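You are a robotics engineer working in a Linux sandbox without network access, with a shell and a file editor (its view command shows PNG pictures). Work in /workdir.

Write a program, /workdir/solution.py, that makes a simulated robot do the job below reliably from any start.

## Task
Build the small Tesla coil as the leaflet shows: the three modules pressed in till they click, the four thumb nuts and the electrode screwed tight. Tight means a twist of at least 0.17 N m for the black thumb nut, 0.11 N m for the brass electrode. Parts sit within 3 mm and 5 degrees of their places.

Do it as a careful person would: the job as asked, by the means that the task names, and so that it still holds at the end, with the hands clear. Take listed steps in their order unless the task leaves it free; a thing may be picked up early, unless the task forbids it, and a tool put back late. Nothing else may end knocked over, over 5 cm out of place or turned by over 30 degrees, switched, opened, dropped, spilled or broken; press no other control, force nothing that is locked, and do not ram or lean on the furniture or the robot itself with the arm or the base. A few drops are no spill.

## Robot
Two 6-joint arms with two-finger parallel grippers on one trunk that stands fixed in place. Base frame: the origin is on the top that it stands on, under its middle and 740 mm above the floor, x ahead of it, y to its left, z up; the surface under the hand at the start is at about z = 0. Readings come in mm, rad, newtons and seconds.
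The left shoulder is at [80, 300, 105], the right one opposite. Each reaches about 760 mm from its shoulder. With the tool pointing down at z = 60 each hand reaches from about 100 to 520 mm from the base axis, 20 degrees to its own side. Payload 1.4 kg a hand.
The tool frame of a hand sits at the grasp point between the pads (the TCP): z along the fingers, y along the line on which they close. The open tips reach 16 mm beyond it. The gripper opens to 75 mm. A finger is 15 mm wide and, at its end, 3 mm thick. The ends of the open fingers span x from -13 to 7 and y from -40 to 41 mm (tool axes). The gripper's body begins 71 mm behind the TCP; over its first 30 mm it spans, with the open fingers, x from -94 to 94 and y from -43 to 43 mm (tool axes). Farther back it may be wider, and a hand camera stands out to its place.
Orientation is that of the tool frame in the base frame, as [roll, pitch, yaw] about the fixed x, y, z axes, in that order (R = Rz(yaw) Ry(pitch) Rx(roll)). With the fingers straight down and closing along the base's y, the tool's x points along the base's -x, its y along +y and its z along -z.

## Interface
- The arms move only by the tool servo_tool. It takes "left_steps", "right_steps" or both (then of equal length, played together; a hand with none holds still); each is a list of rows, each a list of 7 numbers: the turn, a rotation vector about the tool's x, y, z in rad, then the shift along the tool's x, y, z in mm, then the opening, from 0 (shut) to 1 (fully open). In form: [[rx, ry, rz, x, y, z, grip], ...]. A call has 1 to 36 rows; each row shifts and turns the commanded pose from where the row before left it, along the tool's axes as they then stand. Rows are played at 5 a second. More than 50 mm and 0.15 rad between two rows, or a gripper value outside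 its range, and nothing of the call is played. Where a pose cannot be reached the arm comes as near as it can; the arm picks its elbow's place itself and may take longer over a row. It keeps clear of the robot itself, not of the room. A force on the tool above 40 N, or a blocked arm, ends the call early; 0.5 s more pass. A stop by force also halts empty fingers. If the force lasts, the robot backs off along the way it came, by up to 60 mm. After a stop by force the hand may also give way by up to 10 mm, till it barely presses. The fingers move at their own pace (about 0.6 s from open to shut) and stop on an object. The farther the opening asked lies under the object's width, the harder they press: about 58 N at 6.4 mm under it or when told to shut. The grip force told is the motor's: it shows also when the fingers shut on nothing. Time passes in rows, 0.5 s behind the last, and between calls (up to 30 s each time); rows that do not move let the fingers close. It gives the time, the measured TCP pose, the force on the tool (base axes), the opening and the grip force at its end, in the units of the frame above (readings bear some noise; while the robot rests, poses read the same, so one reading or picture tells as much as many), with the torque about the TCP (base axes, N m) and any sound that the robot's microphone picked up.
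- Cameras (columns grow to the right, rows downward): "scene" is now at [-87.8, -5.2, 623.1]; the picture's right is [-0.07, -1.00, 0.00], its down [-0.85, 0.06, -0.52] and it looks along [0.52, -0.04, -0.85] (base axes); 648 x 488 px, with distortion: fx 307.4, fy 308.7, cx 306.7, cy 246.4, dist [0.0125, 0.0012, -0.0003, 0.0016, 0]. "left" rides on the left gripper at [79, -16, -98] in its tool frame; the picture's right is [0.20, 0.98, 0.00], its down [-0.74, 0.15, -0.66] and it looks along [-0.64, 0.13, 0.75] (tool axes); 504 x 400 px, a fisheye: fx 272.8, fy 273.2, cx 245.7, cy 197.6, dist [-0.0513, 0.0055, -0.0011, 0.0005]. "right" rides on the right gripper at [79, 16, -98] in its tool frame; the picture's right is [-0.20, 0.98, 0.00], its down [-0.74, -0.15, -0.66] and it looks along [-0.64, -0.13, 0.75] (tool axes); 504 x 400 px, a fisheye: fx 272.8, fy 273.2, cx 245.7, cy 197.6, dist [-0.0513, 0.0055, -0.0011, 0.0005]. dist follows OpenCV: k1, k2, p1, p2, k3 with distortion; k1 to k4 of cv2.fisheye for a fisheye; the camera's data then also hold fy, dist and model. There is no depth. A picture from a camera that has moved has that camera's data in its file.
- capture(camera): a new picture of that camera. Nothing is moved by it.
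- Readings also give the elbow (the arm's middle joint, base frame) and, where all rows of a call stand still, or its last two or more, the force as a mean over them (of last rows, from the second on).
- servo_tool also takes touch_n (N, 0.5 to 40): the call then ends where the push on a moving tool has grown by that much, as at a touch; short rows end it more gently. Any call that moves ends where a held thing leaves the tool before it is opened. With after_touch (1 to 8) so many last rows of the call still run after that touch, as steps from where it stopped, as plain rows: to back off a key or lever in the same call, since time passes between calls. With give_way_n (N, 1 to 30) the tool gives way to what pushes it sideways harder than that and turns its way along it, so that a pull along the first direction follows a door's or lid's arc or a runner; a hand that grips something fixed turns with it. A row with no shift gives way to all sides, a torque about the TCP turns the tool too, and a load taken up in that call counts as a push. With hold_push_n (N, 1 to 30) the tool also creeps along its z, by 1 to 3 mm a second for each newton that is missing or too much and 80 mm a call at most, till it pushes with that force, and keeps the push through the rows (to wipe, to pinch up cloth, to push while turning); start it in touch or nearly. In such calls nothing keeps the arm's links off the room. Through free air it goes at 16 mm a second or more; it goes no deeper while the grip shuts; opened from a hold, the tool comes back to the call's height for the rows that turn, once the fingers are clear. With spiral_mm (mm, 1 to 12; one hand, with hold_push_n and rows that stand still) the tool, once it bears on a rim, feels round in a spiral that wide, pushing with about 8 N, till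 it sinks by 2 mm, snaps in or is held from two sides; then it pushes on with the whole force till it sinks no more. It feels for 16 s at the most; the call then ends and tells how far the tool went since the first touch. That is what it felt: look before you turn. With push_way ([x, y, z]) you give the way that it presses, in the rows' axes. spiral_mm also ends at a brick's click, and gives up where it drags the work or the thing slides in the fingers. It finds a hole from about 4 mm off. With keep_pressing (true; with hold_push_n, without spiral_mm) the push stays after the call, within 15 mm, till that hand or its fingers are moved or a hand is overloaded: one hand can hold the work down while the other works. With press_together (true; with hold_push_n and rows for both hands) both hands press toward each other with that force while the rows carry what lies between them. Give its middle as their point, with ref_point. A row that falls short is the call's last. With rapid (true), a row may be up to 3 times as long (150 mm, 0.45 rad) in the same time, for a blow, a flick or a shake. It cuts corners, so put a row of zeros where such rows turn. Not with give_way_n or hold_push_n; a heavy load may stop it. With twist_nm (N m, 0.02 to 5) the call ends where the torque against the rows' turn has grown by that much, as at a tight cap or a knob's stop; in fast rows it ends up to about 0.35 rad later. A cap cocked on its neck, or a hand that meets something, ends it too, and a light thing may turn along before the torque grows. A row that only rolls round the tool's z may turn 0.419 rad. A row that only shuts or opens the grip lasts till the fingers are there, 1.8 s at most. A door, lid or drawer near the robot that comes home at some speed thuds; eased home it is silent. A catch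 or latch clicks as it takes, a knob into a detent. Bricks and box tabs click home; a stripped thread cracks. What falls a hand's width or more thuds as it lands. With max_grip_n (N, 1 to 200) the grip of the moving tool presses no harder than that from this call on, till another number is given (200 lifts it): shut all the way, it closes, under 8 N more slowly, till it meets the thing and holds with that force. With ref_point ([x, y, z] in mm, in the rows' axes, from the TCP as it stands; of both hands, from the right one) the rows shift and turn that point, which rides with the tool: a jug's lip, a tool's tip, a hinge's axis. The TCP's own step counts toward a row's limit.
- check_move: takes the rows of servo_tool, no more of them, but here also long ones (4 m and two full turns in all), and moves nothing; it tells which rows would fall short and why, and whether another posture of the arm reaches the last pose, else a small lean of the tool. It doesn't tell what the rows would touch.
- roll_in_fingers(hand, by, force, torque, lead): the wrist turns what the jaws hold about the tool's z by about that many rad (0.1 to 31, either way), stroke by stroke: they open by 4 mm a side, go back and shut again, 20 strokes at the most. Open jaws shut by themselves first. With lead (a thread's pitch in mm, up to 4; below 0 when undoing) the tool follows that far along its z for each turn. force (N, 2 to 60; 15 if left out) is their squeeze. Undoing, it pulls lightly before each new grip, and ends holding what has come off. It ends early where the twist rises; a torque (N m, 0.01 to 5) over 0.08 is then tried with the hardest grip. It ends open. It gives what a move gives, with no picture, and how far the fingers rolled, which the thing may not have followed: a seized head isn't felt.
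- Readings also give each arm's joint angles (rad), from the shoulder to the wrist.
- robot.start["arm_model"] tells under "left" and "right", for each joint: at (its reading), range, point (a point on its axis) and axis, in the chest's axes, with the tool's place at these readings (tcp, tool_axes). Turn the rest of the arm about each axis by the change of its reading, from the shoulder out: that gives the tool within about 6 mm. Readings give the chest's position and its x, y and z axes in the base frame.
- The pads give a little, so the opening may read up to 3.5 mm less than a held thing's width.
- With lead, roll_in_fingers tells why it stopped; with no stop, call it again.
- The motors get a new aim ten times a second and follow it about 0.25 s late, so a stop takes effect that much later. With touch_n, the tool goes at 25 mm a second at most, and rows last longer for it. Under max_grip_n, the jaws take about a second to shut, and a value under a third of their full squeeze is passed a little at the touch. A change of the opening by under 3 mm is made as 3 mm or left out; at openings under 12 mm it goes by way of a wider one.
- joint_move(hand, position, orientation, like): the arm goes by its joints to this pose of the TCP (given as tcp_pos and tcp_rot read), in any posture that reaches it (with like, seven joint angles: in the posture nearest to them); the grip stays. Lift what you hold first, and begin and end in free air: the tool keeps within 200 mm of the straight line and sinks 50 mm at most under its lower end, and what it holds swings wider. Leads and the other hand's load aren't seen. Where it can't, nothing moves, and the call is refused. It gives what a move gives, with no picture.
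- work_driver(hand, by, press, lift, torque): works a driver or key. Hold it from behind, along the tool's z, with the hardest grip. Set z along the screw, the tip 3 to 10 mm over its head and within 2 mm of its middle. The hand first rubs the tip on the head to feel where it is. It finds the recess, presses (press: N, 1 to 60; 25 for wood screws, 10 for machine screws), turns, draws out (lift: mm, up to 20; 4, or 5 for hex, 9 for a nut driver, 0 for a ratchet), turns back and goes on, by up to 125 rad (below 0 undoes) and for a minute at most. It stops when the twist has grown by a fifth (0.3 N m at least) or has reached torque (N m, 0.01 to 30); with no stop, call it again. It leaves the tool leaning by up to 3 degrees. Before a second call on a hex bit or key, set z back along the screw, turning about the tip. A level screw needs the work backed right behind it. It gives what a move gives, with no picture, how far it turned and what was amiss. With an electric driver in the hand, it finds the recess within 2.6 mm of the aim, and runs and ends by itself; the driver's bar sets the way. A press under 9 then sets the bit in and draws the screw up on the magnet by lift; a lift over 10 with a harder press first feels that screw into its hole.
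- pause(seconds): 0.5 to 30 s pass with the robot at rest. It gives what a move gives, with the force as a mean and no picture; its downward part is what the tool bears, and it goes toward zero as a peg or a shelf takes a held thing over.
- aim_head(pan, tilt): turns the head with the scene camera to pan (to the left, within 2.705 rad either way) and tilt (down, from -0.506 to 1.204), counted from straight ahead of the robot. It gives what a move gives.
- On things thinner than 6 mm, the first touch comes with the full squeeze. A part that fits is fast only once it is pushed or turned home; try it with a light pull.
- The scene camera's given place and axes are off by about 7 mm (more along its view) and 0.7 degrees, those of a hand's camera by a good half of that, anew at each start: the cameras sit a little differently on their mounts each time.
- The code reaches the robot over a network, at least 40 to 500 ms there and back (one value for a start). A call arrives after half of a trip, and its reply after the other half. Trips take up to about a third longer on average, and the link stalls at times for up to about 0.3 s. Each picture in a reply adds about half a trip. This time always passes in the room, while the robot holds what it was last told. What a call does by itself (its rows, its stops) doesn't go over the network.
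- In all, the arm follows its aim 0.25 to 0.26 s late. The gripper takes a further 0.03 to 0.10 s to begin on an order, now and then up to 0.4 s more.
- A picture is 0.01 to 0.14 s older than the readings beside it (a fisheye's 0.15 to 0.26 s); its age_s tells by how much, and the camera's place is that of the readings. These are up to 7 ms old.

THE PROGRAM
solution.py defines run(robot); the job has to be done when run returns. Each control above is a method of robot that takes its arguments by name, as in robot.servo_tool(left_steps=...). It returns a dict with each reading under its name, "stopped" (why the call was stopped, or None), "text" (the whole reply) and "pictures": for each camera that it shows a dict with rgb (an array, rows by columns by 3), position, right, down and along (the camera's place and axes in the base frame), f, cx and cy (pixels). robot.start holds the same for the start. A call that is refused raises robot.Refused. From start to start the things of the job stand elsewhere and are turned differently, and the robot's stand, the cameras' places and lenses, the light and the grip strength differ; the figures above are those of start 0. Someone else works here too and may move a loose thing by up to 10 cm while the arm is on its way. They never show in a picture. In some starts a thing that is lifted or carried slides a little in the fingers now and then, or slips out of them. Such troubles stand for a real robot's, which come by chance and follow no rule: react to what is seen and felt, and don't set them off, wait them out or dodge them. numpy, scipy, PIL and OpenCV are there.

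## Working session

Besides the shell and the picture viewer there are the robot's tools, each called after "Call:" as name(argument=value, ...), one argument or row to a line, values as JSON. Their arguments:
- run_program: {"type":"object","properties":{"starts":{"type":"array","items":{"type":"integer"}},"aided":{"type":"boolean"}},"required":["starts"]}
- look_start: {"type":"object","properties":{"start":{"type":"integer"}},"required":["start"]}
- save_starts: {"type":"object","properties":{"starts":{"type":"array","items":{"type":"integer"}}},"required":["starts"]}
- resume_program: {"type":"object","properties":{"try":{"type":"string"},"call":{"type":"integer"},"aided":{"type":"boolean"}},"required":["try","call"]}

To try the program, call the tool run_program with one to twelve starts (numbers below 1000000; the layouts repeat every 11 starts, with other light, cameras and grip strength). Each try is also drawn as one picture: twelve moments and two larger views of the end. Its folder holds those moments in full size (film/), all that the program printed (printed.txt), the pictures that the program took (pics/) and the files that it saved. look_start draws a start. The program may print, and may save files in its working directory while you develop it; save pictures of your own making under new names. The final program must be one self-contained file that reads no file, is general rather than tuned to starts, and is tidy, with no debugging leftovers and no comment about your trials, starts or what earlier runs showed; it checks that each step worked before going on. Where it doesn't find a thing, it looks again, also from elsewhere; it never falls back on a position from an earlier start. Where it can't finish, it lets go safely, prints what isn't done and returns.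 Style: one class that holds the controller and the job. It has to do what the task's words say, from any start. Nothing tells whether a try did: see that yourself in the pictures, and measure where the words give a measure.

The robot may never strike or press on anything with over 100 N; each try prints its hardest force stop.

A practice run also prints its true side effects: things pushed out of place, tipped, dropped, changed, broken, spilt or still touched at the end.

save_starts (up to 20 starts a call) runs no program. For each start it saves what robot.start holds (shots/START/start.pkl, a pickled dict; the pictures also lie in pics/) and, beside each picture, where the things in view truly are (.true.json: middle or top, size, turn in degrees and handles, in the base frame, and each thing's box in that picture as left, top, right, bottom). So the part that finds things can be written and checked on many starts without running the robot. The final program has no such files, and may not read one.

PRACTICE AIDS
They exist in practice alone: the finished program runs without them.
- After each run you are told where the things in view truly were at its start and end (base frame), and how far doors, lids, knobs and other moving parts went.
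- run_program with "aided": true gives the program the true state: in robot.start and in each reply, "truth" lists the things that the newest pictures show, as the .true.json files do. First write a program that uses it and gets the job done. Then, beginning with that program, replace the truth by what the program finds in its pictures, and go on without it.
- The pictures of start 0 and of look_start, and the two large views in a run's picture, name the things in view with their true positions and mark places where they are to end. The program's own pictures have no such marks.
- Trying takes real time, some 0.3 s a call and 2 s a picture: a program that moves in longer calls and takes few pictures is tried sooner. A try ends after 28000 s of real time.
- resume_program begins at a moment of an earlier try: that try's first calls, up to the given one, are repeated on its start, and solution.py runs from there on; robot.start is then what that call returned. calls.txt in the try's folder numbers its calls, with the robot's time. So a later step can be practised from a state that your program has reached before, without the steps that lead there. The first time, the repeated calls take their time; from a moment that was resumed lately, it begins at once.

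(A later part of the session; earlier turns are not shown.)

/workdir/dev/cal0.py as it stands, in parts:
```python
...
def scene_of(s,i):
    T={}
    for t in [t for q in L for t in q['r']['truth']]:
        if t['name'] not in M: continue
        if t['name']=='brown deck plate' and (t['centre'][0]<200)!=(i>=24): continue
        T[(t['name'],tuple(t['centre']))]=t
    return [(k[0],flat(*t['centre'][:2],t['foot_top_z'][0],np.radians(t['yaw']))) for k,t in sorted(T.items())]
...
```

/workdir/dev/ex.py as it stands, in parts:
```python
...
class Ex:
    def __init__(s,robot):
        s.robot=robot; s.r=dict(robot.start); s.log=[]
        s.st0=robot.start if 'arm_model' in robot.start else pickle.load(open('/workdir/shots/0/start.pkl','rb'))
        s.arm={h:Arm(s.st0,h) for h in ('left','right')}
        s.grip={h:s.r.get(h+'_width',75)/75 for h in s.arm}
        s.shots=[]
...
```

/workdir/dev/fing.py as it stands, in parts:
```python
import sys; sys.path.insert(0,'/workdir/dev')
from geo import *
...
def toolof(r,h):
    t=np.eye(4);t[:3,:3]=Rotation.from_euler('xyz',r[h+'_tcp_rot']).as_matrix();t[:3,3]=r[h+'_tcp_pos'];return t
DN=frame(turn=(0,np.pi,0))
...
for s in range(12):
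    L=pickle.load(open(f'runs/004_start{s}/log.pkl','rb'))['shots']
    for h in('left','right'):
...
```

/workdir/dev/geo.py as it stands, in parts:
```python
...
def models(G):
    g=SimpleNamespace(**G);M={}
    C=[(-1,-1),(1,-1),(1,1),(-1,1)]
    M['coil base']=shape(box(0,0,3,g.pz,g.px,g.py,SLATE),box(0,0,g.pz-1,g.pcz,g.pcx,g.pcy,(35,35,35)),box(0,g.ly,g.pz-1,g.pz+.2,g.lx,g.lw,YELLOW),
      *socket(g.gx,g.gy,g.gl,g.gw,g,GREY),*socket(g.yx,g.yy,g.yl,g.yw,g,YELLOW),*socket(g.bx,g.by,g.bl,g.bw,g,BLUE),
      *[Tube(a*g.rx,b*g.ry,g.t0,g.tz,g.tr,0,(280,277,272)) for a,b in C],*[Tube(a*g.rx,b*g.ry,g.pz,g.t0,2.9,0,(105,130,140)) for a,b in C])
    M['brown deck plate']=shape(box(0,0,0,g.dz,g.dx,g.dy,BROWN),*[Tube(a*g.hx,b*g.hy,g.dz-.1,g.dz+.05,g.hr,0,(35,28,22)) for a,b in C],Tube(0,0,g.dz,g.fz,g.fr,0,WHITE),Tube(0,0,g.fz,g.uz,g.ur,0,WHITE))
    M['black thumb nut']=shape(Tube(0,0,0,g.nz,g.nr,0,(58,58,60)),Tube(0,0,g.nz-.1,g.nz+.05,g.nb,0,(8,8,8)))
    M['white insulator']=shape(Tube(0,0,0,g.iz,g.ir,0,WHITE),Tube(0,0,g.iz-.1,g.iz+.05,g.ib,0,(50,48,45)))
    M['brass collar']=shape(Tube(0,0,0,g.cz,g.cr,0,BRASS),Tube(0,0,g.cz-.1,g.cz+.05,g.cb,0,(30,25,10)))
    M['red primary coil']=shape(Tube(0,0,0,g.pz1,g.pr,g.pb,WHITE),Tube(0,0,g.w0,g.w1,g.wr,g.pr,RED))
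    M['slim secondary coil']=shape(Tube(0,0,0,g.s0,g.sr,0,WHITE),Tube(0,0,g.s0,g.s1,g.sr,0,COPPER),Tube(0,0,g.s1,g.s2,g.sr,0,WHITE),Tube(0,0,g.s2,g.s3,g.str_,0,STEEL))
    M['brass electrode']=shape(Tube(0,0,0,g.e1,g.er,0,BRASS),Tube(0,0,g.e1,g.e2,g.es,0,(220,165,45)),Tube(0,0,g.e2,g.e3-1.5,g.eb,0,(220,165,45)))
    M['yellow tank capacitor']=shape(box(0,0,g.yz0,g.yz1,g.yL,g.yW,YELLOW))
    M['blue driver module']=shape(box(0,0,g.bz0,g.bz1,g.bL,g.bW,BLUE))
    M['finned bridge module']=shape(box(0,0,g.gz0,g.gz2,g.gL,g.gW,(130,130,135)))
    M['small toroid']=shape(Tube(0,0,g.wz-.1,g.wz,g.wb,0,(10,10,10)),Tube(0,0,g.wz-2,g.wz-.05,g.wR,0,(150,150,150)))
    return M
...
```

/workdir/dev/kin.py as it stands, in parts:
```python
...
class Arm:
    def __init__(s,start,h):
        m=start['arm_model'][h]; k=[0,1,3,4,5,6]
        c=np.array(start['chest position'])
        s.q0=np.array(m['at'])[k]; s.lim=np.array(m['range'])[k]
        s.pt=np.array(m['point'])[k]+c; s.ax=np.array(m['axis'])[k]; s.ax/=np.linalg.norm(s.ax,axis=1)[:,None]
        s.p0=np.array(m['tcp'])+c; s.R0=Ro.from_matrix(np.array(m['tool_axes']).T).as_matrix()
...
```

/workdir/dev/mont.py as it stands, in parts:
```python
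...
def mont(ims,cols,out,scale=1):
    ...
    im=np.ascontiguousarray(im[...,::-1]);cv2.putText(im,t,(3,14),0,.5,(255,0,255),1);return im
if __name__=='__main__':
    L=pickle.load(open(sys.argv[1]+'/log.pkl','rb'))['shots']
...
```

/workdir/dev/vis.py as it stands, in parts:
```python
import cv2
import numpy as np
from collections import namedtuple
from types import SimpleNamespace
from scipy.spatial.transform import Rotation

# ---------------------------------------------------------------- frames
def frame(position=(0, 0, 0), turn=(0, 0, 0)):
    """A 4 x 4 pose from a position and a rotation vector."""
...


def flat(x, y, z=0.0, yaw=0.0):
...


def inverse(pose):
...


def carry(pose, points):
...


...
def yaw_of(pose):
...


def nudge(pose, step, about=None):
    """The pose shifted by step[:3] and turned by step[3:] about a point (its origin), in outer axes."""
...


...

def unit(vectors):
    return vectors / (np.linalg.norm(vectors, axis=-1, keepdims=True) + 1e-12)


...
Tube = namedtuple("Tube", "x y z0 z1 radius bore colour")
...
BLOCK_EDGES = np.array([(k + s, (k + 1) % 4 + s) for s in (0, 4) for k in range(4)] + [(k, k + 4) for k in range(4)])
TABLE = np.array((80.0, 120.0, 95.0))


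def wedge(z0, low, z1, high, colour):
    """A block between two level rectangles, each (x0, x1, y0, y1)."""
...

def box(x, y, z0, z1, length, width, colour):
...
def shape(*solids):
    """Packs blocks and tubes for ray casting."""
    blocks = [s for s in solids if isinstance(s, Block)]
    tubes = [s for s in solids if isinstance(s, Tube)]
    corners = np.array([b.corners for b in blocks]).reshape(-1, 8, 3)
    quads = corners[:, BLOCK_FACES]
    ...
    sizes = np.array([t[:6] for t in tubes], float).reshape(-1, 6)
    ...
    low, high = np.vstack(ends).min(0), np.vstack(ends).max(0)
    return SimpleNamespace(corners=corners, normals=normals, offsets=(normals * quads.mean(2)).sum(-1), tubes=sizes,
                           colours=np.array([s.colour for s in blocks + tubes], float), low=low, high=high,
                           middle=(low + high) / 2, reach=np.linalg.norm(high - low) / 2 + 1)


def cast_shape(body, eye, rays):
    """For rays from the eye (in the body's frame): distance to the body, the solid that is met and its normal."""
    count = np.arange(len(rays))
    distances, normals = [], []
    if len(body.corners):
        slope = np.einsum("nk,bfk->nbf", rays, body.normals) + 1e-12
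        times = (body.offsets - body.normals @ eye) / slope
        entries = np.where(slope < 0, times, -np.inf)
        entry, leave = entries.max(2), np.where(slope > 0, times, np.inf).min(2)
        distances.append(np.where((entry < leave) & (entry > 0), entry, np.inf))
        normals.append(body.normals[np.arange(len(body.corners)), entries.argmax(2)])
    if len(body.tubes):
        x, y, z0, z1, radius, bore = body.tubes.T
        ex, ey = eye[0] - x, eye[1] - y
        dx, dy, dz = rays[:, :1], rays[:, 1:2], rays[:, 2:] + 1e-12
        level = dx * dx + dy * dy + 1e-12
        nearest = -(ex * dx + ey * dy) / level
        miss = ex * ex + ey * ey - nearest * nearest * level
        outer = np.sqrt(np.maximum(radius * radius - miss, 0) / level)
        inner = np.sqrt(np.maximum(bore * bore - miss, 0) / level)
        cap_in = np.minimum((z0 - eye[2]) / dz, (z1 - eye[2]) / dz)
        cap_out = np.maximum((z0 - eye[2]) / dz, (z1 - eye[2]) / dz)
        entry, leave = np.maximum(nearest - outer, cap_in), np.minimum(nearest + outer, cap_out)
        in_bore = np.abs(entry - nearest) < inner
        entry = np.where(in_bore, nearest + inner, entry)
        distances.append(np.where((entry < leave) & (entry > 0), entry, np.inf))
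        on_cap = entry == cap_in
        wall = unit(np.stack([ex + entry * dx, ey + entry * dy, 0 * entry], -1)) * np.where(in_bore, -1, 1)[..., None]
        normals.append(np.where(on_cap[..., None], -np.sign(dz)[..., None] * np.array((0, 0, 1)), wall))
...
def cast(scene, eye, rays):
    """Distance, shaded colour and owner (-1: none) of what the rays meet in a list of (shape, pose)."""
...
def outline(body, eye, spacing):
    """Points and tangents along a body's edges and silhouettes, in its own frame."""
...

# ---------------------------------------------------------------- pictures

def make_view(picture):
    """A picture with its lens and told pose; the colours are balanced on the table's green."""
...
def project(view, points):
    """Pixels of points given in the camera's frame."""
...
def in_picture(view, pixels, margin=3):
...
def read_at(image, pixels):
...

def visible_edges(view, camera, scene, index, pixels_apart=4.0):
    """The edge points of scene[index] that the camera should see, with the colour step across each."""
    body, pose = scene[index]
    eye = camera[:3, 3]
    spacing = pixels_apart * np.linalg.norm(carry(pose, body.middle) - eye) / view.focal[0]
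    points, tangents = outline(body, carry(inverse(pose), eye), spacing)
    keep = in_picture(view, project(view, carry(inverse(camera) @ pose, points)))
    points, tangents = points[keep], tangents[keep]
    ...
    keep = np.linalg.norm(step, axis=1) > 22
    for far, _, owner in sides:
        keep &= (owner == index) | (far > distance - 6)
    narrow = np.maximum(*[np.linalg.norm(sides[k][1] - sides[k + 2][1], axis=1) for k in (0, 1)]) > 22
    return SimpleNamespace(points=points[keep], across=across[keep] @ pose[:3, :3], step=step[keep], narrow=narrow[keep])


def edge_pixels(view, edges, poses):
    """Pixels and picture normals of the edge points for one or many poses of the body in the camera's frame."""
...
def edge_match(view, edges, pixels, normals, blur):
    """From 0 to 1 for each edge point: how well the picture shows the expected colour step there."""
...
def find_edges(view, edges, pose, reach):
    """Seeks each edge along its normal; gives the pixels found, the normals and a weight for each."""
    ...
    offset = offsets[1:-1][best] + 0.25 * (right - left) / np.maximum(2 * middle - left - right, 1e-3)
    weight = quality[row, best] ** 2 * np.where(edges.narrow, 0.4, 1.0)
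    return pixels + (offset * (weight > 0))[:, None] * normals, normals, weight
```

View /workdir/v/a.png

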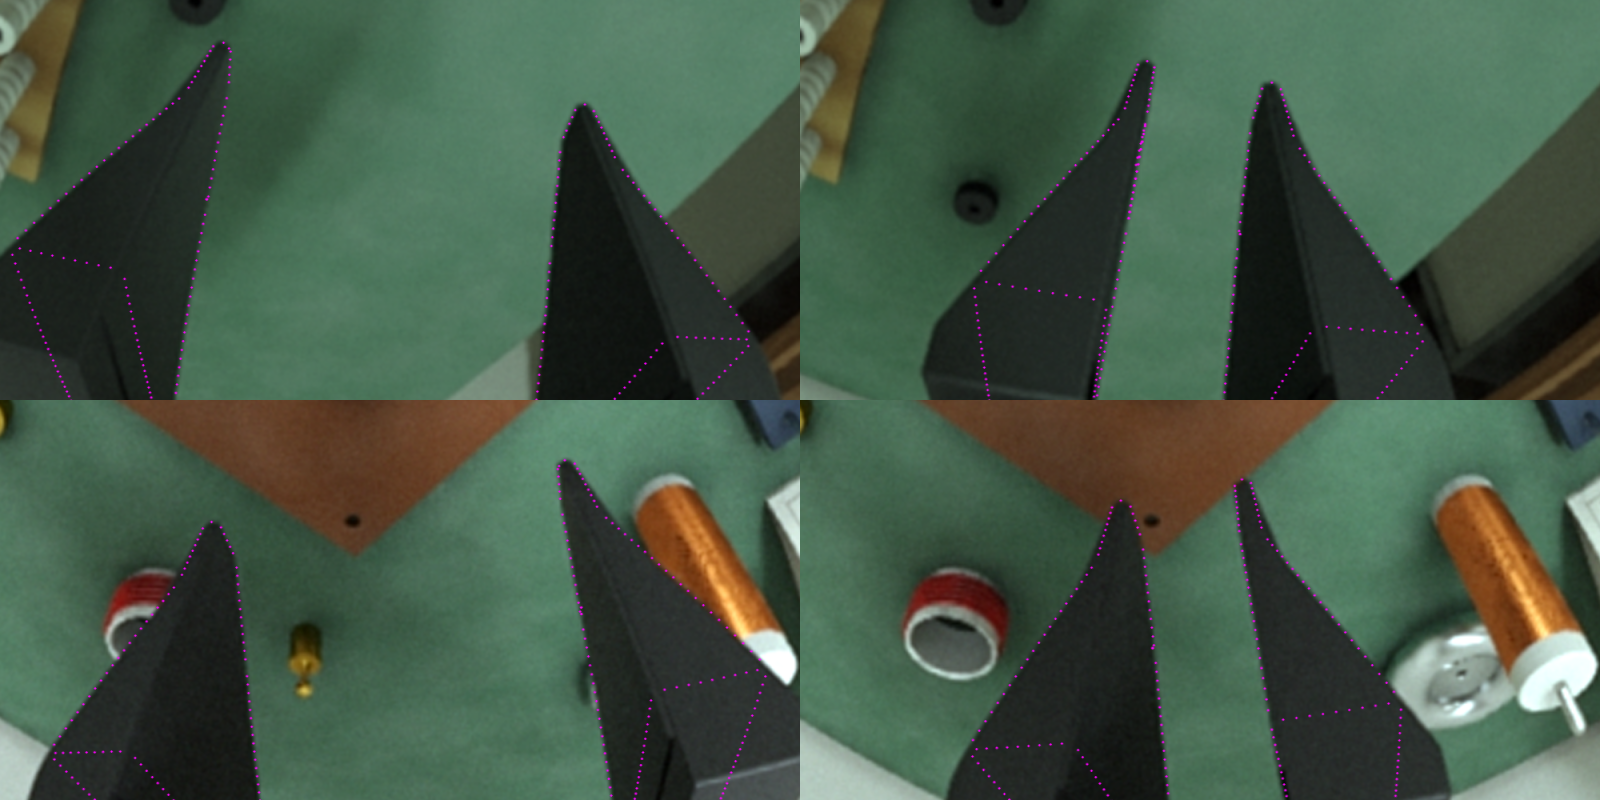

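```bash
cd /workdir; df -h . | tail -1
mkdir -p dev/src; python3 - <<'EOF'
s=open('/workdir/dev/vis.py').read()
s=s.replace('''import cv2
import numpy as np
from collections import namedtuple
from types import SimpleNamespace
from scipy.spatial.transform import Rotation
''','''"""Builds the small Tesla coil of the leaflet with two soft arms.

Every thing is a model of blocks and tubes whose edges are fitted to the pictures. One Kalman filter holds the
poses of the things, of the cameras and the errors of the arms' readings. Lengths are in mm, angles in rad.
"""
from collections import namedtuple
from types import SimpleNamespace

import cv2
import numpy as np
from scipy.spatial.transform import Rotation
''')
s=s.replace('''def unit(vectors):''','''def cross_matrix(v):
    return np.array([(0, -v[2], v[1]), (v[2], 0, -v[0]), (-v[1], v[0], 0)])


def wrap(angle):
    return (angle + np.pi) % (2 * np.pi) - np.pi


def unit(vectors):''')
s=s.replace('''    return SimpleNamespace(corners=corners, normals=normals, offsets=(normals * quads.mean(2)).sum(-1), tubes=sizes,
                           colours=np.array([s.colour for s in blocks + tubes], float), low=low, high=high,
                           middle=(low + high) / 2, reach=np.linalg.norm(high - low) / 2 + 1)
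''','''    return SimpleNamespace(corners=corners, normals=normals, offsets=(normals * quads.mean(2)).sum(-1), tubes=sizes,
                           colours=np.array([s.colour for s in blocks + tubes], float), low=low, high=high,
                           middle=(low + high) / 2, reach=np.linalg.norm(high - low) / 2 + 1, cloud=None)


def distance_to(body, points):
    """About how far points in the body's frame lie outside it (below 0: inside)."""
    parts = []
    if len(body.corners):
        parts.append((points @ body.normals.reshape(-1, 3).T - body.offsets.ravel()).reshape(len(points), -1, 6).max(2))
    if len(body.tubes):
        x, y, z0, z1, radius, bore = body.tubes.T
        out = np.hypot(points[:, :1] - x, points[:, 1:2] - y)
        height = np.maximum(z0 - points[:, 2:], points[:, 2:] - z1)
        parts.append(np.maximum(np.maximum(out - radius, np.where(bore > 0, bore - out, -np.inf)), height))
    return np.hstack(parts).min(1)


def distance_between(first, first_pose, second, second_pose, enough=30.0):
    """About how far apart two bodies are; anything over enough is told as enough."""
    least = enough
    relative = inverse(first_pose) @ second_pose
    if np.linalg.norm(carry(relative, second.middle) - first.middle) > first.reach + second.reach + enough:
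        return least
    for solid, other, pose in ((first, second, relative), (second, first, inverse(relative))):
        if other.cloud is None:
            other.cloud = outline(other, np.array((500.0, 0, 0)), max(3.0, other.reach / 16))[0]
        points = carry(pose, other.cloud)
        points = points[((points > solid.low - least) & (points < solid.high + least)).all(1)]
        if len(points):
            least = min(least, distance_to(solid, points).min())
    return least
''')
s=s.replace('''def visible_edges(view, camera, scene, index, pixels_apart=4.0):
    """The edge points of scene[index] that the camera should see, with the colour step across each."""
    body, pose = scene[index]
    eye = camera[:3, 3]
    spacing = pixels_apart * np.linalg.norm(carry(pose, body.middle) - eye) / view.focal[0]
    points, tangents = outline(body, carry(inverse(pose), eye), spacing)
''','''def visible_edges(view, camera, scene, index, sparse=1.0):
    """The edge points of scene[index] that the camera should see, with the colour step across each."""
    body, pose = scene[index]
    eye = camera[:3, 3]
    pixel = np.linalg.norm(carry(pose, body.middle) - eye) / view.focal[0]
    points, tangents = outline(body, carry(inverse(pose), eye), sparse * np.clip(body.reach / 14, 1.5 * pixel, 4 * pixel))
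''')
s=s.replace("TABLE = np.array((80.0, 120.0, 95.0))\n","TABLE = np.array((80.0, 120.0, 95.0))\nUNSEEN = (np.nan,) * 3  # the colour of a solid that hides things but gives no edges\n")
s=s.replace('''    for far, _, owner in sides:
        keep &= (owner == index) | (far > distance - 6)
''','''    for far, colour, owner in sides:
        keep &= ((owner == index) | (far > distance - 6)) & np.isfinite(colour[:, 0])
''')
s=s.replace('''    return SimpleNamespace(points=points[keep], across=across[keep] @ pose[:3, :3], step=step[keep], narrow=narrow[keep])''','''    return SimpleNamespace(points=points[keep], across=across[keep] @ pose[:3, :3], step=step[keep],
                           trust=np.where(narrow[keep], 0.4, 1.0))''')
s=s.replace("quality[row, best] ** 2 * np.where(edges.narrow, 0.4, 1.0)","quality[row, best] ** 2 * edges.trust")
s+='''

def nudged_many(pose, steps):
    """The pose nudged by each of many steps."""
    poses = np.tile(pose, (len(steps), 1, 1))
    poses[:, :3, :3] = Rotation.from_rotvec(steps[:, 3:]).as_matrix() @ pose[:3, :3]
    poses[:, :3, 3] += steps[:, :3]
    return poses


def fit_body(view, camera, scene, index, spread):
    """Fits scene[index] to the picture, given the covariance of its pose as seen from the camera.

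    Gives the step to the best pose, how well that matches (0 to 1), and the picture's evidence on the step as an
    information matrix and vector; or None if too little of the body is in sight.
    """
    body, origin = scene[index]
    to_camera, scene = inverse(camera), list(scene)
    values, axes = np.linalg.eigh(spread)
    root = axes * np.sqrt(np.maximum(values, 0))
    random, best = np.random.default_rng(0), np.zeros(6)

    def edges_at(draw, sparse=1.0):
        scene[index] = (body, nudge(origin, root @ draw))
        return visible_edges(view, camera, scene, index, sparse)

    edges = edges_at(best, 1.6)
    if len(edges.points) < 8:
        return None
    probes = edge_pixels(view, edges, to_camera @ nudged_many(origin, np.vstack([best, 0.1 * root.T])))
    swing = 10 * np.sqrt((((probes[0][1:] - probes[0][0]) * probes[1][0]).sum(-1) ** 2).sum(0).mean())
    size = body.reach * view.focal[0] / np.linalg.norm(carry(origin, body.middle) - camera[:3, 3])
    scale, count = 1.4, 900 if swing > 4 else 300
    while swing * scale > 0.9:
        draws = np.vstack([best, best + scale * random.normal(size=(count, 6))])
        blur = float(np.clip(round(min(swing * scale / 3, size / 6)), 1, 4))
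        match = edge_match(view, edges, *edge_pixels(view, edges, to_camera @ nudged_many(origin, draws @ root.T)), blur)
        best = draws[(match @ edges.trust / edges.trust.sum() - 0.002 * (draws ** 2).sum(1)).argmax()]
        scale, count, edges = scale / 2.5, 250, edges_at(best, 1.6)
        if len(edges.points) < 8:
            return None
    for reach in (2.5, 1.5):
        edges = edges_at(best)
        if len(edges.points) < 8:
            return None
        found, normals, weight = find_edges(view, edges, to_camera @ scene[index][1], reach)
        for _ in range(3):
            step = root @ best
            steps = step + np.vstack([np.zeros(6), 1e-4 * np.eye(6)])
            misses = ((edge_pixels(view, edges, to_camera @ nudged_many(origin, steps))[0] - found) * normals).sum(-1)
            # The seventh unknown is the glow by which bright faces seem to spread over dark ones.
            slope = np.c_[((misses[1:] - misses[0]) / 1e-4).T, np.sign(edges.step.sum(1))]
            weighted = slope.T * weight / (1 + (misses[0] / (0.4 * reach)) ** 2) ** 2 / 0.8 ** 2
            matrix, vector = weighted @ slope, weighted @ (slope[:, :6] @ step - misses[0])
            glow = matrix[:6, 6] / (matrix[6, 6] + 1 / 0.2 ** 2)
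            matrix, vector = matrix[:6, :6] - np.outer(glow, matrix[6, :6]), vector[:6] - glow * vector[6]
            best = np.linalg.solve(root.T @ matrix @ root + np.eye(6), root.T @ vector)
    match = edge_match(view, edges, *edge_pixels(view, edges, to_camera @ nudge(origin, root @ best)), 0.6)
    return SimpleNamespace(step=root @ best, match=match @ edges.trust / edges.trust.sum(), count=edges.trust.sum(),
                           strain=np.linalg.norm(best), matrix=matrix, vector=vector)


def tint(colours):
    """Colours as two hue ratios and a lightly weighted brightness."""
    red, green, blue = np.moveaxis(np.log(np.maximum(colours, 0) + 14.0), -1, 0)
    return np.stack([red - green, blue - green, 0.12 * (red + green + blue)], -1)
'''
open('/workdir/dev/src/a_vis.py','w').write(s)
EOF
cat > dev/src/b_parts.py <<'EOF'


# ---------------------------------------------------------------- the kit

WHITE, GREY, BLACK, STEEL = (225, 225, 222), (140, 143, 152), (45, 45, 47), (270, 268, 262)
YELLOW, BLUE, RED, BROWN = (205, 170, 25), (30, 85, 195), (215, 45, 45), (145, 80, 52)
SLATE, BRASS, COPPER, WOOD = (70, 82, 112), (165, 125, 35), (230, 125, 50), (175, 130, 75)
RODS = [(74, 59), (-74, 59), (74, -59), (-74, -59)]
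ROD_TOP, PLATE_TOP, SOCKET_FLOOR, SOCKET_RIM = 81.0, 14.0, 18.0, 27.5
SOCKETS = {"driver": (0, -34), "tank": (34, 16), "bridge": (-32, 16)}
PEGS = [(0, -75), (0, -25), (0, 25), (0, 75)]


def socket(name, length, width, colour):
    x, y = SOCKETS[name]
    walls = [box(x + side * (length / 2 - 1.35), y, 17, SOCKET_RIM, 2.7, width, colour) for side in (-1, 1)]
    walls += [box(x, y + side * (width / 2 - 1.35), 17, SOCKET_RIM, length, 2.7, colour) for side in (-1, 1)]
    return *walls, box(x, y, 17, SOCKET_FLOOR, length - 3, width - 3, tuple(0.7 * np.array(colour)))


def rod(z0, z1, radius, colour, x=0, y=0):
    return Tube(x, y, z0, z1, radius, 0, colour)


def spot(z, radius, colour, x=0, y=0):
    """A hole as it looks from above."""
    return rod(z - 0.1, z + 0.05, radius, colour, x, y)


def kind(solids, colour, radius, height, turn=0.0, widths=(), tips=0.0, count=1):
    """A kind of thing: its model; its main colour over that radius at that height; the turn after which it looks
    the same (0: round); its widths along x and y where it is gripped, and the fingertips' height over its foot."""
    return SimpleNamespace(body=shape(*solids), colour=colour, radius=radius, height=height, turn=turn, widths=widths,
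                           tips=tips, count=count)


KINDS = {
    "base": kind([box(0, 0, 4, PLATE_TOP, 180, 150, SLATE), box(0, 0, 13, 17.2, 124, 104, (35, 35, 35)),
                  box(0, -64, 13, 14.2, 56.6, 13.6, YELLOW), *socket("bridge", 52, 36, GREY),
                  *socket("tank", 46, 28, YELLOW), *socket("driver", 36, 26, BLUE),
                  *[rod(62, ROD_TOP, 2.9, STEEL, *at) for at in RODS],
                  *[rod(PLATE_TOP, 62, 2.9, (105, 130, 140), *at) for at in RODS]], SLATE, 100, 14, 2 * np.pi),
    "deck": kind([box(0, 0, 0, 5.2, 180, 150, BROWN), *[spot(5.2, 3.4, (35, 28, 22), *at) for at in RODS],
                  rod(5, 11, 22.5, WHITE), rod(11, 31, 15.7, WHITE)], BROWN, 90, 5, np.pi, (31.4, 31.4), 13.5),
    "rack": kind([box(0, 0, 0, 10, 44, 200, WOOD), *[rod(10, 22, 2.6, WOOD, *at) for at in PEGS]], WOOD, 60, 10, np.pi),
    "toroid": kind([spot(14.6, 3.2, (10, 10, 10)), rod(12.6, 14.55, 24.5, (170, 170, 170)),
                    Tube(0, 0, 14, 22, 49, 26, (190, 190, 190)), Tube(0, 0, 22, 27, 44, 32, (190, 190, 190))],
                   (190, 190, 188), 50, 20, 0, (28, 28), 15.5),
    "secondary": kind([rod(0, 8.5, 18.7, WHITE), rod(8.5, 112, 18.7, COPPER), rod(112, 120.5, 18.7, WHITE),
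                       rod(120.5, 144.5, 2.7, STEEL)], (170, 85, 30), 25, 60, 0, (37.5, 37.5), 78),
    "primary": kind([Tube(0, 0, 0, 34, 25.2, 22.9, WHITE), Tube(0, 0, 7, 27.6, 28.2, 25.2, RED)],
                    (150, 30, 30), 28, 17, 0, (56.5, 56.5), 11),
    "tank": kind([box(0, 0, 4, 34, 40, 22, YELLOW)], (190, 160, 25), 20, 22, np.pi, (40, 22), 17),
    "driver": kind([box(0, 0, 4, 26, 30, 20, BLUE)], (25, 70, 170), 16, 17, np.pi, (30, 20), 14),
    "bridge": kind([box(0, 0, 4, 34, 46, 30, (130, 130, 135))], (110, 112, 115), 22, 26, np.pi, (46, 30), 17),
    "insulator": kind([rod(0, 48, 9, WHITE), spot(48, 3.2, (50, 48, 45))], (190, 190, 185), 11, 30, 0, (18, 18), 28, 4),
    "electrode": kind([rod(0, 23.6, 8.8, BRASS), rod(23.6, 38, 1.9, (220, 165, 45)), rod(38, 42.5, 4, (220, 165, 45))],
                      (115, 90, 22), 11, 17, 0, (18, 18), 11),
    "collar": kind([rod(0, 12, 11, BRASS), spot(12, 3.7, (30, 25, 10))], (140, 108, 28), 11, 9, 0, (22, 22), 2),
    "nut": kind([rod(0, 13.2, 12.1, (58, 58, 60)), spot(13.2, 2.9, (8, 8, 8))], (40, 40, 42), 13, 9, 0, (24.4, 24.4), 2.5, 4),
    "leaflet": kind([wedge(0, (-210, 210, -96, 96), 265, (-210, 210, -1, 1), (330, 328, 315))], (205, 203, 195), 130, 130, np.pi),
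}

# ---------------------------------------------------------------- the robot

HANDS = ("left", "right")
DOWN = frame(turn=(0, np.pi, 0))
FULL_OPENING = 75.0


def fingers(opening):
    """The two fingers in the tool's frame, with the gripper's body behind them."""
    solids = [wedge(-101, (-94, 12, -80, 80), -62, (-70, 8, -80, 80), UNSEEN)]
    for side in (-1, 1):
        tip, knuckle, middle, root = [
            (x0, 5.5, *sorted((side * (opening / 2 + inner), side * (opening / 2 + outer))))
            for x0, inner, outer in ((-6.1, 0, 3.26), (-22.9, 0.36, 4.66), (-54.5, 2.6, 18.8), (-70, 4, 30))]
        solids += [wedge(-2.8, knuckle, 16, tip, BLACK), wedge(-38, middle, -2.8, knuckle, BLACK),
                   wedge(-62, root, -38, middle, UNSEEN)]
    return shape(*solids)


def wrist_and_camera(side):
    """What else a hand can bump with, in the tool's frame."""
    return shape(rod(-200, -100, 38, UNSEEN, -44), box(79, -16 * side, -122, -84, 36, 34, UNSEEN),
                 box(30, -12 * side, -135, -105, 80, 26, UNSEEN))


def tool_turn(yaw, lean):
    """Fingers down and closing along y, then leant toward x, then turned about the vertical."""
    return flat(0, 0, 0, yaw) @ frame(turn=(0, -lean, 0)) @ DOWN


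def read_arm(model, chest):
    """Link lengths and joint ranges of an arm, for the angles of arm_angles."""
    joints = [0, 1, 3, 4, 5, 6]
    points, axes = np.array(model["point"])[joints] + chest, np.array(model["axis"])[joints]
    tool = np.eye(4)
    tool[:3, :3], tool[:3, 3] = np.array(model["tool_axes"]).T, np.array(model["tcp"]) + chest
    wrist = points[5] + axes[5] * (axes[5] @ (points[4] - points[5]))
    arm = SimpleNamespace(foot=np.r_[points[0, :2], points[1, 2]], offset=np.hypot(*(points[1] - points[0])[:2]),
                          upper=np.linalg.norm(points[2] - points[1]), fore=np.linalg.norm(points[3] - points[2]),
                          drop=np.linalg.norm(wrist - points[3]), wrist=carry(inverse(tool), wrist))
    angles = arm_angles(arm, tool)
    signs = np.sign([axis @ link[:3, k] for axis, link, k in zip(axes, arm_links(arm, angles), JOINT_AXES)])
    ends = (np.array(model["range"])[joints] - np.array(model["at"])[joints, None]) * signs[:, None] + angles[:, None]
    arm.low, arm.high = ends.min(1), ends.max(1)
    return arm


JOINT_AXES = (2, 1, 1, 1, 0, 2)


def arm_links(arm, angles):
    """The frames at the six joints and the tool's frame; at zero angles the arm points straight up."""
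    shifts = (arm.foot, (arm.offset, 0, 0), (0, 0, arm.upper), (0, 0, arm.fore), (0, 0, arm.drop), (0, 0, 0))
    links = [np.eye(4)]
    for shift, axis, angle in zip(shifts, JOINT_AXES, angles):
        links.append(links[-1] @ frame(shift, np.eye(3)[axis] * angle))
    return links[1:] + [links[-1] @ frame(-arm.wrist)]


def arm_angles(arm, tool):
    """The joint angles (elbow up) that give a tool pose; the elbow's is 0 where the arm is too short."""
    wrist = carry(tool, arm.wrist) - arm.foot
    swing = np.arctan2(wrist[1], wrist[0])
    turned = flat(0, 0, 0, -swing)[:3, :3] @ tool[:3, :3]
    pitch = np.arctan2(turned[0, 2], turned[2, 2]) % (2 * np.pi)
    tilt, roll = -np.arcsin(np.clip(turned[1, 2], -1, 1)), np.arctan2(turned[1, 0], turned[1, 1])
    out, up = np.hypot(*wrist[:2]) - arm.offset - arm.drop * np.sin(pitch), wrist[2] - arm.drop * np.cos(pitch)
    elbow = np.arccos(np.clip((out * out + up * up - arm.upper ** 2 - arm.fore ** 2) / (2 * arm.upper * arm.fore), -1, 1))
    shoulder = np.arctan2(out, up) - np.arctan2(arm.fore * np.sin(elbow), arm.upper + arm.fore * np.cos(elbow))
    return np.array([swing, shoulder, elbow, pitch - shoulder - elbow, tilt, roll])


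def joint_room(arm, angles):
    """How far the nearest joint is from its end, or the elbow from being stretched."""
    return min((angles - arm.low).min(), (arm.high - angles).min(), (angles[2] - 0.3) / 2)
EOF
cat > dev/src/c_filter.py <<'EOF'


# An arm's errors: a shift and a turn at each joint, the joints' sag under gravity, and a passing wobble of the tool.
JOINT_ERRORS = np.array([(1.5, 1.5, 1.0, 0.012, 0.015, 0.02)] + [(0.6, 0.6, 0.8, 0.003, 0.003, 0.003)] * 5)
JOINT_ERRORS[np.arange(1, 6), 3 + np.array(JOINT_AXES[1:])] = 0.015, 0.015, 0.03, 0.05, 0.06
SAG = np.array([0.001, 0.002, 0.002, 0.008, 0.008, 0.001])
WOBBLE = np.array([0.5, 0.5, 0.5, 0.002, 0.002, 0.002])
LINK_WEIGHTS = (14.0, 10.0, 7.0, 9.0)
WORK_AREA = np.array([(60, -690), (640, 690)])


class Setback(Exception):
    """A step did not go as planned and may be tried again."""


class CoilBuilder:
    """The controller and the job."""

    def __init__(self, robot):
        self.robot = robot
        self.readings = dict(robot.start)
        chest = np.array(robot.start["chest position"])
        self.arms = {hand: read_arm(robot.start["arm_model"][hand], chest) for hand in HANDS}
        self.covariance = np.zeros((0, 0))
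        self.things = {}
        for hand, side in zip(HANDS, (1, -1)):
            arm = self.arms[hand]
            arm.errors = np.zeros(48)
            arm.slot = self.new_slot(np.r_[JOINT_ERRORS.ravel(), SAG, WOBBLE])
            arm.opening, arm.held, arm.bulk = FULL_OPENING, None, wrist_and_camera(side)
            arm.fingers = fingers(self.readings[hand + "_width"])
            mount = inverse(self.reading(hand)) @ make_view(robot.start["pictures"][hand]).pose
            self.add(hand + " camera", None, hand, mount, (3.5, 3.5, 3.5, 0.005, 0.005, 0.005))
            self.add(hand + " fingers", None, hand, np.eye(4), np.zeros(6))
        self.add("scene camera", None, None, make_view(robot.start["pictures"]["scene"]).pose, (5, 5, 5, 0.008, 0.008, 0.008))

    # ------------------------------------------------------------ what is where

    def new_slot(self, sigmas):
        size = len(self.covariance)
        self.covariance = np.pad(self.covariance, (0, len(sigmas)))
        self.covariance[size:, size:] = np.diag(np.square(sigmas))
        return slice(size, size + len(sigmas))

    def add(self, name, kind_name, parent, local, sigmas):
        """Enters a thing, or enters it afresh, with its pose in the frame of its parent (None: the room)."""
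        slot = self.things[name].slot if name in self.things else self.new_slot(sigmas)
        self.covariance[slot, :], self.covariance[:, slot] = 0, 0
        self.covariance[slot, slot] = np.diag(np.square(sigmas))
        self.things[name] = SimpleNamespace(kind=kind_name, parent=parent, local=local, slot=slot, lost=False)

    def loosen(self, name, sigmas):
        """Allows for a thing having moved a little."""
        slot = self.things[name].slot
        self.covariance[slot, slot] += np.diag(np.square(sigmas))

    def hand_over(self, name, parent):
        """Lets a thing ride with another parent from now on, and keeps what is known of its pose."""
        thing = self.things[name]
        pose, above = self.pose(name), self.pose(parent)
        change = np.kron(np.eye(2), above[:3, :3].T) @ self.relative_slope(name, parent)
        transfer = np.eye(len(self.covariance))
        transfer[thing.slot] = change
        self.covariance = transfer @ self.covariance @ transfer.T
        thing.parent, thing.local = parent, inverse(above) @ pose

    def reading(self, hand):
        turn = Rotation.from_euler("xyz", self.readings[hand + "_tcp_rot"]).as_rotvec()
        return frame(self.readings[hand + "_tcp_pos"], turn)

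    def arm_error(self, hand, reading):
        """The transform from a tool pose as read to the true one, and its slope by the arm's errors."""
        arm = self.arms[hand]
        links = arm_links(arm, arm_angles(arm, reading))
        places = [link[:3, 3] for link in links]
        masses = ((places[1] + places[2]) / 2, (places[2] + places[3]) / 2, places[3], carry(reading, (-44, 0, -110)))
        error, slope = np.eye(4), np.zeros((6, 48))
        for j, link in enumerate(links[:6] + [reading]):
            turn = link[:3, :3]
            lever = np.block([[turn, cross_matrix(link[:3, 3]) @ turn], [np.zeros((3, 3)), turn]])
            own = slice(6 * j, 6 * j + 6) if j < 6 else slice(42, 48)
            step, slope[:, own] = arm.errors[own].copy(), lever
            if j < 6:
                moment = sum(weight * (mass - places[j]) for weight, mass, last in zip(LINK_WEIGHTS, masses, (1, 2, 3, 5))
                             if last >= j) / 1000
                torque = turn[:, JOINT_AXES[j]] @ (-moment[1], moment[0], 0)
                step[3 + JOINT_AXES[j]] += arm.errors[36 + j] * torque
                slope[:, 36 + j] = lever[:, 3 + JOINT_AXES[j]] * torque
            error = error @ link @ frame(step[:3], step[3:]) @ inverse(link)
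        return error, slope

    def reading_for(self, hand, pose):
        """What the arm reads when its tool truly has this pose."""
        reading = pose
        for _ in range(3):
            reading = inverse(self.arm_error(hand, reading)[0]) @ pose
        return reading

    def pose(self, name):
        if name is None:
            return np.eye(4)
        if name in HANDS:
            arm = self.arms[name]
            key = (*self.readings[name + "_tcp_pos"], *self.readings[name + "_tcp_rot"], *arm.errors)
            if getattr(arm, "key", None) != key:
                arm.key, (error, arm.slope) = key, self.arm_error(name, self.reading(name))
                arm.pose = error @ self.reading(name)
            return arm.pose
        return self.pose(self.things[name].parent) @ self.things[name].local

    def slope(self, name):
        """How a thing moves (as a twist about the room's origin) with each unknown of the filter."""
        if name is None or name in HANDS:
            slope = np.zeros((6, len(self.covariance)))
            if name:
                self.pose(name)
                slope[:, self.arms[name].slot] = self.arms[name].slope
            return slope
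        thing = self.things[name]
        slope, turn = self.slope(thing.parent), self.pose(thing.parent)[:3, :3]
        slope[:, thing.slot] += np.block([[turn, cross_matrix(self.pose(name)[:3, 3]) @ turn], [np.zeros((3, 3)), turn]])
        return slope

    def relative_slope(self, name, other):
        """The same for the step (as nudge takes it) by which a thing moves against another."""
        slope = self.slope(name) - self.slope(other)
        slope[:3] -= cross_matrix(self.pose(name)[:3, 3]) @ slope[3:]
        return slope

    def learn(self, slope, matrix, vector, floor):
        """Takes in evidence on slope @ unknowns, given as an information matrix and vector, plus noise floor."""
        lever = self.covariance @ slope.T
        mixer = np.linalg.inv(np.eye(len(vector)) + matrix @ (slope @ lever + np.diag(np.square(floor))))
        change = lever @ mixer @ vector
        self.covariance -= lever @ mixer @ matrix @ lever.T
        self.covariance = (self.covariance + self.covariance.T) / 2
        for arm in self.arms.values():
            arm.errors += change[arm.slot]
        for thing in self.things.values():
            thing.local = nudge(thing.local, change[thing.slot])

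    def let_wobble(self, hand, travelled):
        """The passing part of an arm's error is the less known the farther the arm has gone."""
        arm, kept = self.arms[hand], np.exp(-travelled / 80)
        slot = slice(arm.slot.stop - 6, arm.slot.stop)
        arm.errors[42:] *= kept
        self.covariance[slot, :] *= kept
        self.covariance[:, slot] *= kept
        self.covariance[slot, slot] += np.diag((1 - kept * kept) * WOBBLE ** 2)

    # ------------------------------------------------------------ seeing

    def parts(self, kind_name=None):
        """The names of the things whose places are known."""
        return [name for name, thing in self.things.items()
                if thing.kind and not thing.lost and kind_name in (None, thing.kind)]

    def body(self, name):
        thing = self.things[name]
        return KINDS[thing.kind].body if thing.kind else self.arms[thing.parent].fingers

    def arm_bodies(self, hand, angles=None):
        """An arm's column and links, without the hand, as (shape, pose)."""
        arm = self.arms[hand]
        links = arm_links(arm, arm_angles(arm, self.reading(hand)) if angles is None else angles)
        return [(COLUMN, frame(arm.foot * (1, 1, 0))), (UPPER_ARM, links[1]), (FOREARM, links[2]), (WRIST, links[3])]

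    def scene(self, camera):
        """All that stands in a camera's view, as (shape, pose), and the names of its first entries."""
        names = [hand + " fingers" for hand in HANDS] + self.parts()
        scene = [(self.body(name), self.pose(name)) for name in names] + [(MAST, np.eye(4))]
        for hand in HANDS:
            if hand != camera:
                scene += self.arm_bodies(hand) + [(self.arms[hand].bulk, self.pose(hand))]
        return scene, names

    def capture(self, camera):
        return make_view(self.robot.capture(camera=camera)["pictures"][camera])

    def sight(self, view, camera, name):
        """Fits one thing to a picture and learns from it. True: seen; False: not there; None: out of sight."""
        scene, names = self.scene(camera)
        eye, slope = self.pose(camera + " camera"), self.relative_slope(name, camera + " camera")
        body, pose = scene[names.index(name)]
        pixel = np.linalg.norm(carry(pose, body.middle) - eye[:3, 3]) / view.focal[0]
        floor = pixel * np.r_[0.2, 0.2, 0.2, np.full(3, 0.15 / body.reach)]
        fit = fit_body(view, eye, scene, names.index(name), slope @ self.covariance @ slope.T + np.diag(floor ** 2))
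        self.last_fit = fit
        if fit is None or fit.count < 14:
            return None
        if fit.match < 0.33 or fit.strain > 6:
            return False
        self.learn(slope, fit.matrix, fit.vector, floor)
        return True

    def likely_places(self, view, camera, kind_name, foot, count):
        """Where on the table a patch of a kind's size has its colour, best first, leaving out what is known."""
        spec, cell = KINDS[kind_name], 4.0
        xs, ys = (np.arange(low, high, cell) for low, high in WORK_AREA.T + np.array([(0, 100), (0, 0)]))
        grid = np.stack([*np.meshgrid(xs, ys, indexing="ij"), np.full((len(xs), len(ys)), foot + spec.height)], -1)
        eye = self.pose(camera + " camera")
        local = carry(inverse(eye), grid)
        pixels = project(view, local)
        likeness = np.exp(-((tint(read_at(view.rgb, pixels)) - tint(np.array(spec.colour))) ** 2).sum(-1) / (2 * 0.2 ** 2))
        likeness *= in_picture(view, pixels) & (local[..., 2] > 0)
        some = np.flatnonzero(likeness > 0.05)
        met = cast(self.scene(camera)[0], eye[:3, 3], unit(grid.reshape(-1, 3)[some] - eye[:3, 3]))
        hidden = np.isfinite(met[0]) & (met[0] < np.linalg.norm(local.reshape(-1, 3)[some], axis=1) + spec.radius)
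        likeness.ravel()[some[hidden]] = 0
        inner, outer = (cv2.GaussianBlur(likeness, (0, 0), k * spec.radius / cell) for k in (0.55, 1.3))
        score, places = inner - 0.8 * outer, []
        for _ in range(count):
            i, j = np.unravel_index(score.argmax(), score.shape)
            if score[i, j] < 0.02:
                break
            places.append((xs[i], ys[j]))
            score[np.hypot(grid[..., 0] - xs[i], grid[..., 1] - ys[j]) < 1.2 * spec.radius] = 0
        return places

    def search(self, view, camera, name, kind_name):
        """Looks all over a picture for a thing that stands on the table and enters it. Tells whether it is there."""
        spec, eye = KINDS[kind_name], self.pose(camera + " camera")
        scene, names = self.scene(camera)
        sigmas = np.array([3 + spec.radius / 6, 3 + spec.radius / 6, 0, 0, 0, 0.15 if spec.turn else 0])
        facing = yaw_of(self.pose("base")) if "base" in names else -np.pi / 2
        yaws = facing + (np.arange(-spec.turn / 2 + 0.17, spec.turn / 2, 0.35) if spec.turn else np.zeros(1))
        trials = []
        for x, y in self.likely_places(view, camera, kind_name, 0, 2 if spec.radius > 40 else 6):
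            rough = []
            for yaw in yaws:
                pose = flat(x, y, 0, yaw)
                edges = visible_edges(view, eye, scene + [(spec.body, pose)], len(scene), 2.5)
                if len(edges.points) > 5:
                    poses = nudged_many(pose, np.random.default_rng(0).normal(size=(200, 6)) * sigmas)
                    match = edge_match(view, edges, *edge_pixels(view, edges, inverse(eye) @ poses), 2.0).mean(1)
                    rough.append((match.max(), poses[match.argmax()]))
            trials += sorted(rough, key=lambda trial: -trial[0])[:2]
        best = (0.0, None)
        for _, pose in sorted(trials, key=lambda trial: -trial[0])[:6]:
            fit = fit_body(view, eye, scene + [(spec.body, pose)], len(scene), np.diag((0.6 * sigmas) ** 2))
            if fit and fit.count > 10 and fit.match > best[0]:
                pose = nudge(pose, fit.step)
                if all(distance_between(spec.body, pose, *other) > -3 for other in scene):
                    best = (fit.match, pose)
        self.last_search = best[0]
        if best[0] < 0.36:
            return False
        yaw = facing + (wrap((yaw_of(best[1]) - facing) * 2 * np.pi / spec.turn) * spec.turn / (2 * np.pi) if spec.turn else 0)
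        self.add(name, kind_name, None, flat(*best[1][:2, 3], 0, yaw), (10, 10, 0.1, 0.001, 0.001, 0.1 if spec.turn else 0))
        self.sight(view, camera, name)
        return True
EOF
cat >> dev/src/b_parts.py <<'EOF'


MAST = shape(rod(0, 30, 55, UNSEEN), wedge(0, (-30, 30, -30, 30), 480, (-90, -20, -30, 30), UNSEEN))
COLUMN = shape(rod(0, 140, 52, UNSEEN), box(0, 0, 0, 6, 76, 204, UNSEEN))
UPPER_ARM = shape(rod(-30, 300, 46, UNSEEN))
FOREARM = shape(box(-15, 0, -40, 270, 110, 84, UNSEEN))
WRIST = shape(box(-10, 0, -40, 110, 130, 84, UNSEEN))
EOF
cat > dev/build.py <<'EOF'
import glob
open('/workdir/dev/coil.py','w').write(''.join(open(f).read() for f in sorted(glob.glob('/workdir/dev/src/*.py'))))
EOF
cat > dev/tdet.py <<'EOF'
import sys; sys.path.insert(0,'/workdir/dev')
from coil import *
import pickle,time,json
from mont import mont
NM={'coil base':'base','white insulator':'insulator','brown deck plate':'deck','red primary coil':'primary','slim secondary coil':'secondary','brass collar':'collar','small toroid':'toroid','finned bridge module':'bridge','yellow tank capacitor':'tank','blue driver module':'driver','black thumb nut':'nut','brass electrode':'electrode','insulator rack':'rack','coil leaflet':'leaflet'}
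def overlay(b,view,cam,s=2,names=None):
    im=cv2.resize(np.clip(view.rgb,0,255).astype(np.uint8)[...,::-1],None,fx=s,fy=s,interpolation=cv2.INTER_CUBIC)
    sc,nn=b.scene(cam);eye=b.pose(cam+' camera')
    for i,n in enumerate(nn):
        if names and n not in names: continue
        e=visible_edges(view,eye,sc,i,1.3)
        if len(e.points):
            for p in edge_pixels(view,e,inverse(eye)@sc[i][1])[0]: cv2.circle(im,tuple(np.int32(((p+.5)*s-.5)*16)),10,(255,0,255),-1,cv2.LINE_AA,4)
    return im
if __name__=='__main__':
  ims=[]
  for s in eval(sys.argv[1]):
    D=pickle.load(open(f'runs/004_start{s}/log.pkl','rb'));L=D['shots']
    b=CoilBuilder(SimpleNamespace(start=D['start']));q=L[1];b.readings.update(q['r'])
    T={(NM[t['name']],*t['centre'][:2]):t['yaw'] for x in L for t in x['r']['truth']}
    v=make_view(q['pic']);o=[];t0=time.time()
    for k in ['base','leaflet','deck','rack','toroid','secondary','primary','tank','driver','bridge','insulator','electrode','collar','nut']:
        for i in range(KINDS[k].count):
            n=f'{k} {i}' if KINDS[k].count>1 else k
            if k=='insulator':
                if 'rack' not in b.things: continue
                b.add(n,k,'rack',flat(*PEGS[i],10),(.5,.5,.1,.005,.005,0));b.sight(v,'scene',n);ok=True;b.last_search=b.last_fit.match if b.last_fit else 0
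            else: ok=b.search(v,'scene',n,k)
            if ok:
                p=b.pose(n);c=[(np.hypot(x-p[0,3],y-p[1,3]),np.degrees(wrap(np.radians(yw)-yaw_of(p)))) for (kk,x,y),yw in T.items() if kk==k]
                d=min(c) if c else (-1,0)
                o.append(f'{k[:3]} {b.last_search:.2f}/{d[0]:.0f}'+(f'/{d[1]:.0f}' if KINDS[k].turn and c else ''))
            else: o.append(f'{k[:3]} NO {b.last_search:.2f}')
    print(s,round(time.time()-t0),' | '.join(o))
    ims.append(overlay(b,v,'scene')[160:720,100:1100])
  mont(ims[:4],2,'v/a.png')
EOF
python3 dev/build.py; python3 dev/tdet.py "[0,1,7,3,2,4,5,6,8,9,10,11]"
```

```text
/dev/vda        252G  1.7G   80G   3% /
0 6 bas 0.53/14/-0 | lea NO 0.17 | dec 0.61/14/0 | rac NO 0.25 | tor NO 0.05 | sec 0.64/13 | pri 0.57/14 | tan 0.37/15/-8 | dri 0.63/15/1 | bri 0.44/14/-1 | ele 0.47/-1 | col 0.60/13 | nut 0.79/108 | nut 0.78/17 | nut 0.76/16 | nut 0.64/15
1 6 bas 0.56/4/1 | lea NO 0.17 | dec 0.44/3/0 | rac 0.48/-1 | tor NO 0.05 | sec 0.62/2 | pri NO 0.00 | tan 0.46/2/8 | dri 0.59/2/1 | bri 0.57/0/3 | ins 0.45/5 | ins 0.43/5 | ins 0.42/5 | ins 0.50/5 | ele 0.37/-1 | col 0.43/3 | nut 0.67/5 | nut 0.66/4 | nut 0.65/5 | nut 0.38/354
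7 6 bas 0.40/8/0 | lea 0.62/-1 | dec 0.66/7/1 | rac 0.36/-1 | tor 0.58/8 | sec 0.56/8 | pri 0.64/10 | tan 0.51/6/1 | dri 0.49/9/8 | bri 0.42/7/-1 | ins 0.52/6 | ins 0.51/6 | ins 0.52/6 | ins 0.56/6 | ele 0.44/-1 | col 0.61/6 | nut 0.68/75 | nut 0.53/7 | nut 0.49/7 | nut 0.49/7
3 5 bas 0.55/7/0 | lea NO 0.15 | dec 0.61/7/0 | rac NO 0.30 | tor 0.47/4 | sec 0.61/6 | pri NO 0.00 | tan NO 0.00 | dri 0.73/8/-0 | bri 0.55/6/2 | ele 0.37/-1 | col 0.57/6 | nut 0.79/9 | nut 0.78/9 | nut 0.75/9 | nut NO 0.34
2 5 bas 0.60/3/0 | lea NO 0.26 | dec 0.53/4/0 | rac 0.44/-1 | tor NO 0.06 | sec 0.63/5 | pri 0.63/5 | tan 0.48/2/1 | dri 0.52/3/-1 | bri NO 0.24 | ins 0.50/2 | ins 0.48/2 | ins 0.47/2 | ins 0.54/3 | ele 0.41/-1 | col 0.49/5 | nut 0.66/3 | nut 0.64/93 | nut 0.61/3 | nut 0.57/1
4 5 bas 0.54/5/-0 | lea NO 0.14 | dec 0.48/6/0 | rac 0.49/-1 | tor NO 0.11 | sec 0.54/6 | pri NO 0.00 | tan 0.50/6/-1 | dri 0.64/8/-3 | bri NO 0.33 | ins 0.00/8 | ins 0.49/6 | ins 0.45/6 | ins 0.46/6 | ele 0.38/-1 | col NO 0.32 | nut 0.72/5 | nut 0.59/6 | nut 0.57/6 | nut NO 0.33
5 6 bas 0.50/7/0 | lea NO 0.27 | dec 0.62/7/-0 | rac 0.36/-1 | tor 0.43/7 | sec 0.57/7 | pri 0.64/7 | tan 0.50/7/-2 | dri 0.51/8/1 | bri NO 0.24 | ins 0.48/8 | ins 0.50/8 | ins 0.51/8 | ins 0.54/8 | ele 0.46/-1 | col 0.60/8 | nut 0.72/9 | nut 0.71/9 | nut 0.69/9 | nut 0.58/67
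6 6 bas 0.55/3/-0 | lea NO 0.15 | dec 0.49/4/-0 | rac 0.45/-1 | tor 0.51/1 | sec 0.64/2 | pri NO 0.00 | tan 0.47/3/-1 | dri 0.46/2/-3 | bri 0.52/2/0 | ins 0.50/1 | ins 0.44/2 | ins 0.47/1 | ins 0.51/1 | ele 0.43/-1 | col 0.46/4 | nut 0.74/1 | nut 0.70/1 | nut 0.45/394 | nut NO 0.33
8 6 bas 0.56/4/-0 | lea NO 0.27 | dec 0.67/3/0 | rac 0.39/-1 | tor NO 0.07 | sec 0.64/2 | pri 0.60/5 | tan 0.46/4/-14 | dri 0.62/2/1 | bri 0.50/4/2 | ins 0.00/54 | ins 0.48/2 | ins 0.51/2 | ins 0.50/2 | ele NO 0.21 | col 0.52/3 | nut 0.81/2 | nut 0.79/2 | nut 0.41/417 | nut NO 0.34
9 6 bas 0.53/5/1 | lea NO 0.20 | dec 0.54/5/1 | rac NO 0.29 | tor NO 0.05 | sec 0.49/4 | pri 0.63/4 | tan 0.43/2/7 | dri 0.47/5/3 | bri 0.40/6/1 | ele 0.42/-1 | col 0.67/6 | nut 0.68/5 | nut 0.63/5 | nut 0.62/4 | nut 0.51/160
10 6 bas 0.55/8/0 | lea NO 0.22 | dec 0.55/7/0 | rac NO 0.28 | tor 0.48/9 | sec 0.62/8 | pri 0.62/6 | tan 0.44/8/1 | dri 0.60/8/-1 | bri NO 0.19 | ele 0.40/-1 | col 0.49/8 | nut 0.84/87 | nut 0.64/11 | nut 0.64/10 | nut 0.45/334
11 6 bas 0.52/2/-0 | lea NO 0.15 | dec 0.62/2/1 | rac NO 0.24 | tor NO 0.06 | sec 0.58/4 | pri 0.56/3 | tan 0.40/2/0 | dri 0.60/2/1 | bri 0.49/4/-3 | ele 0.42/-1 | col 0.60/3 | nut 0.81/101 | nut 0.76/1 | nut 0.75/2 | nut 0.57/2
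```

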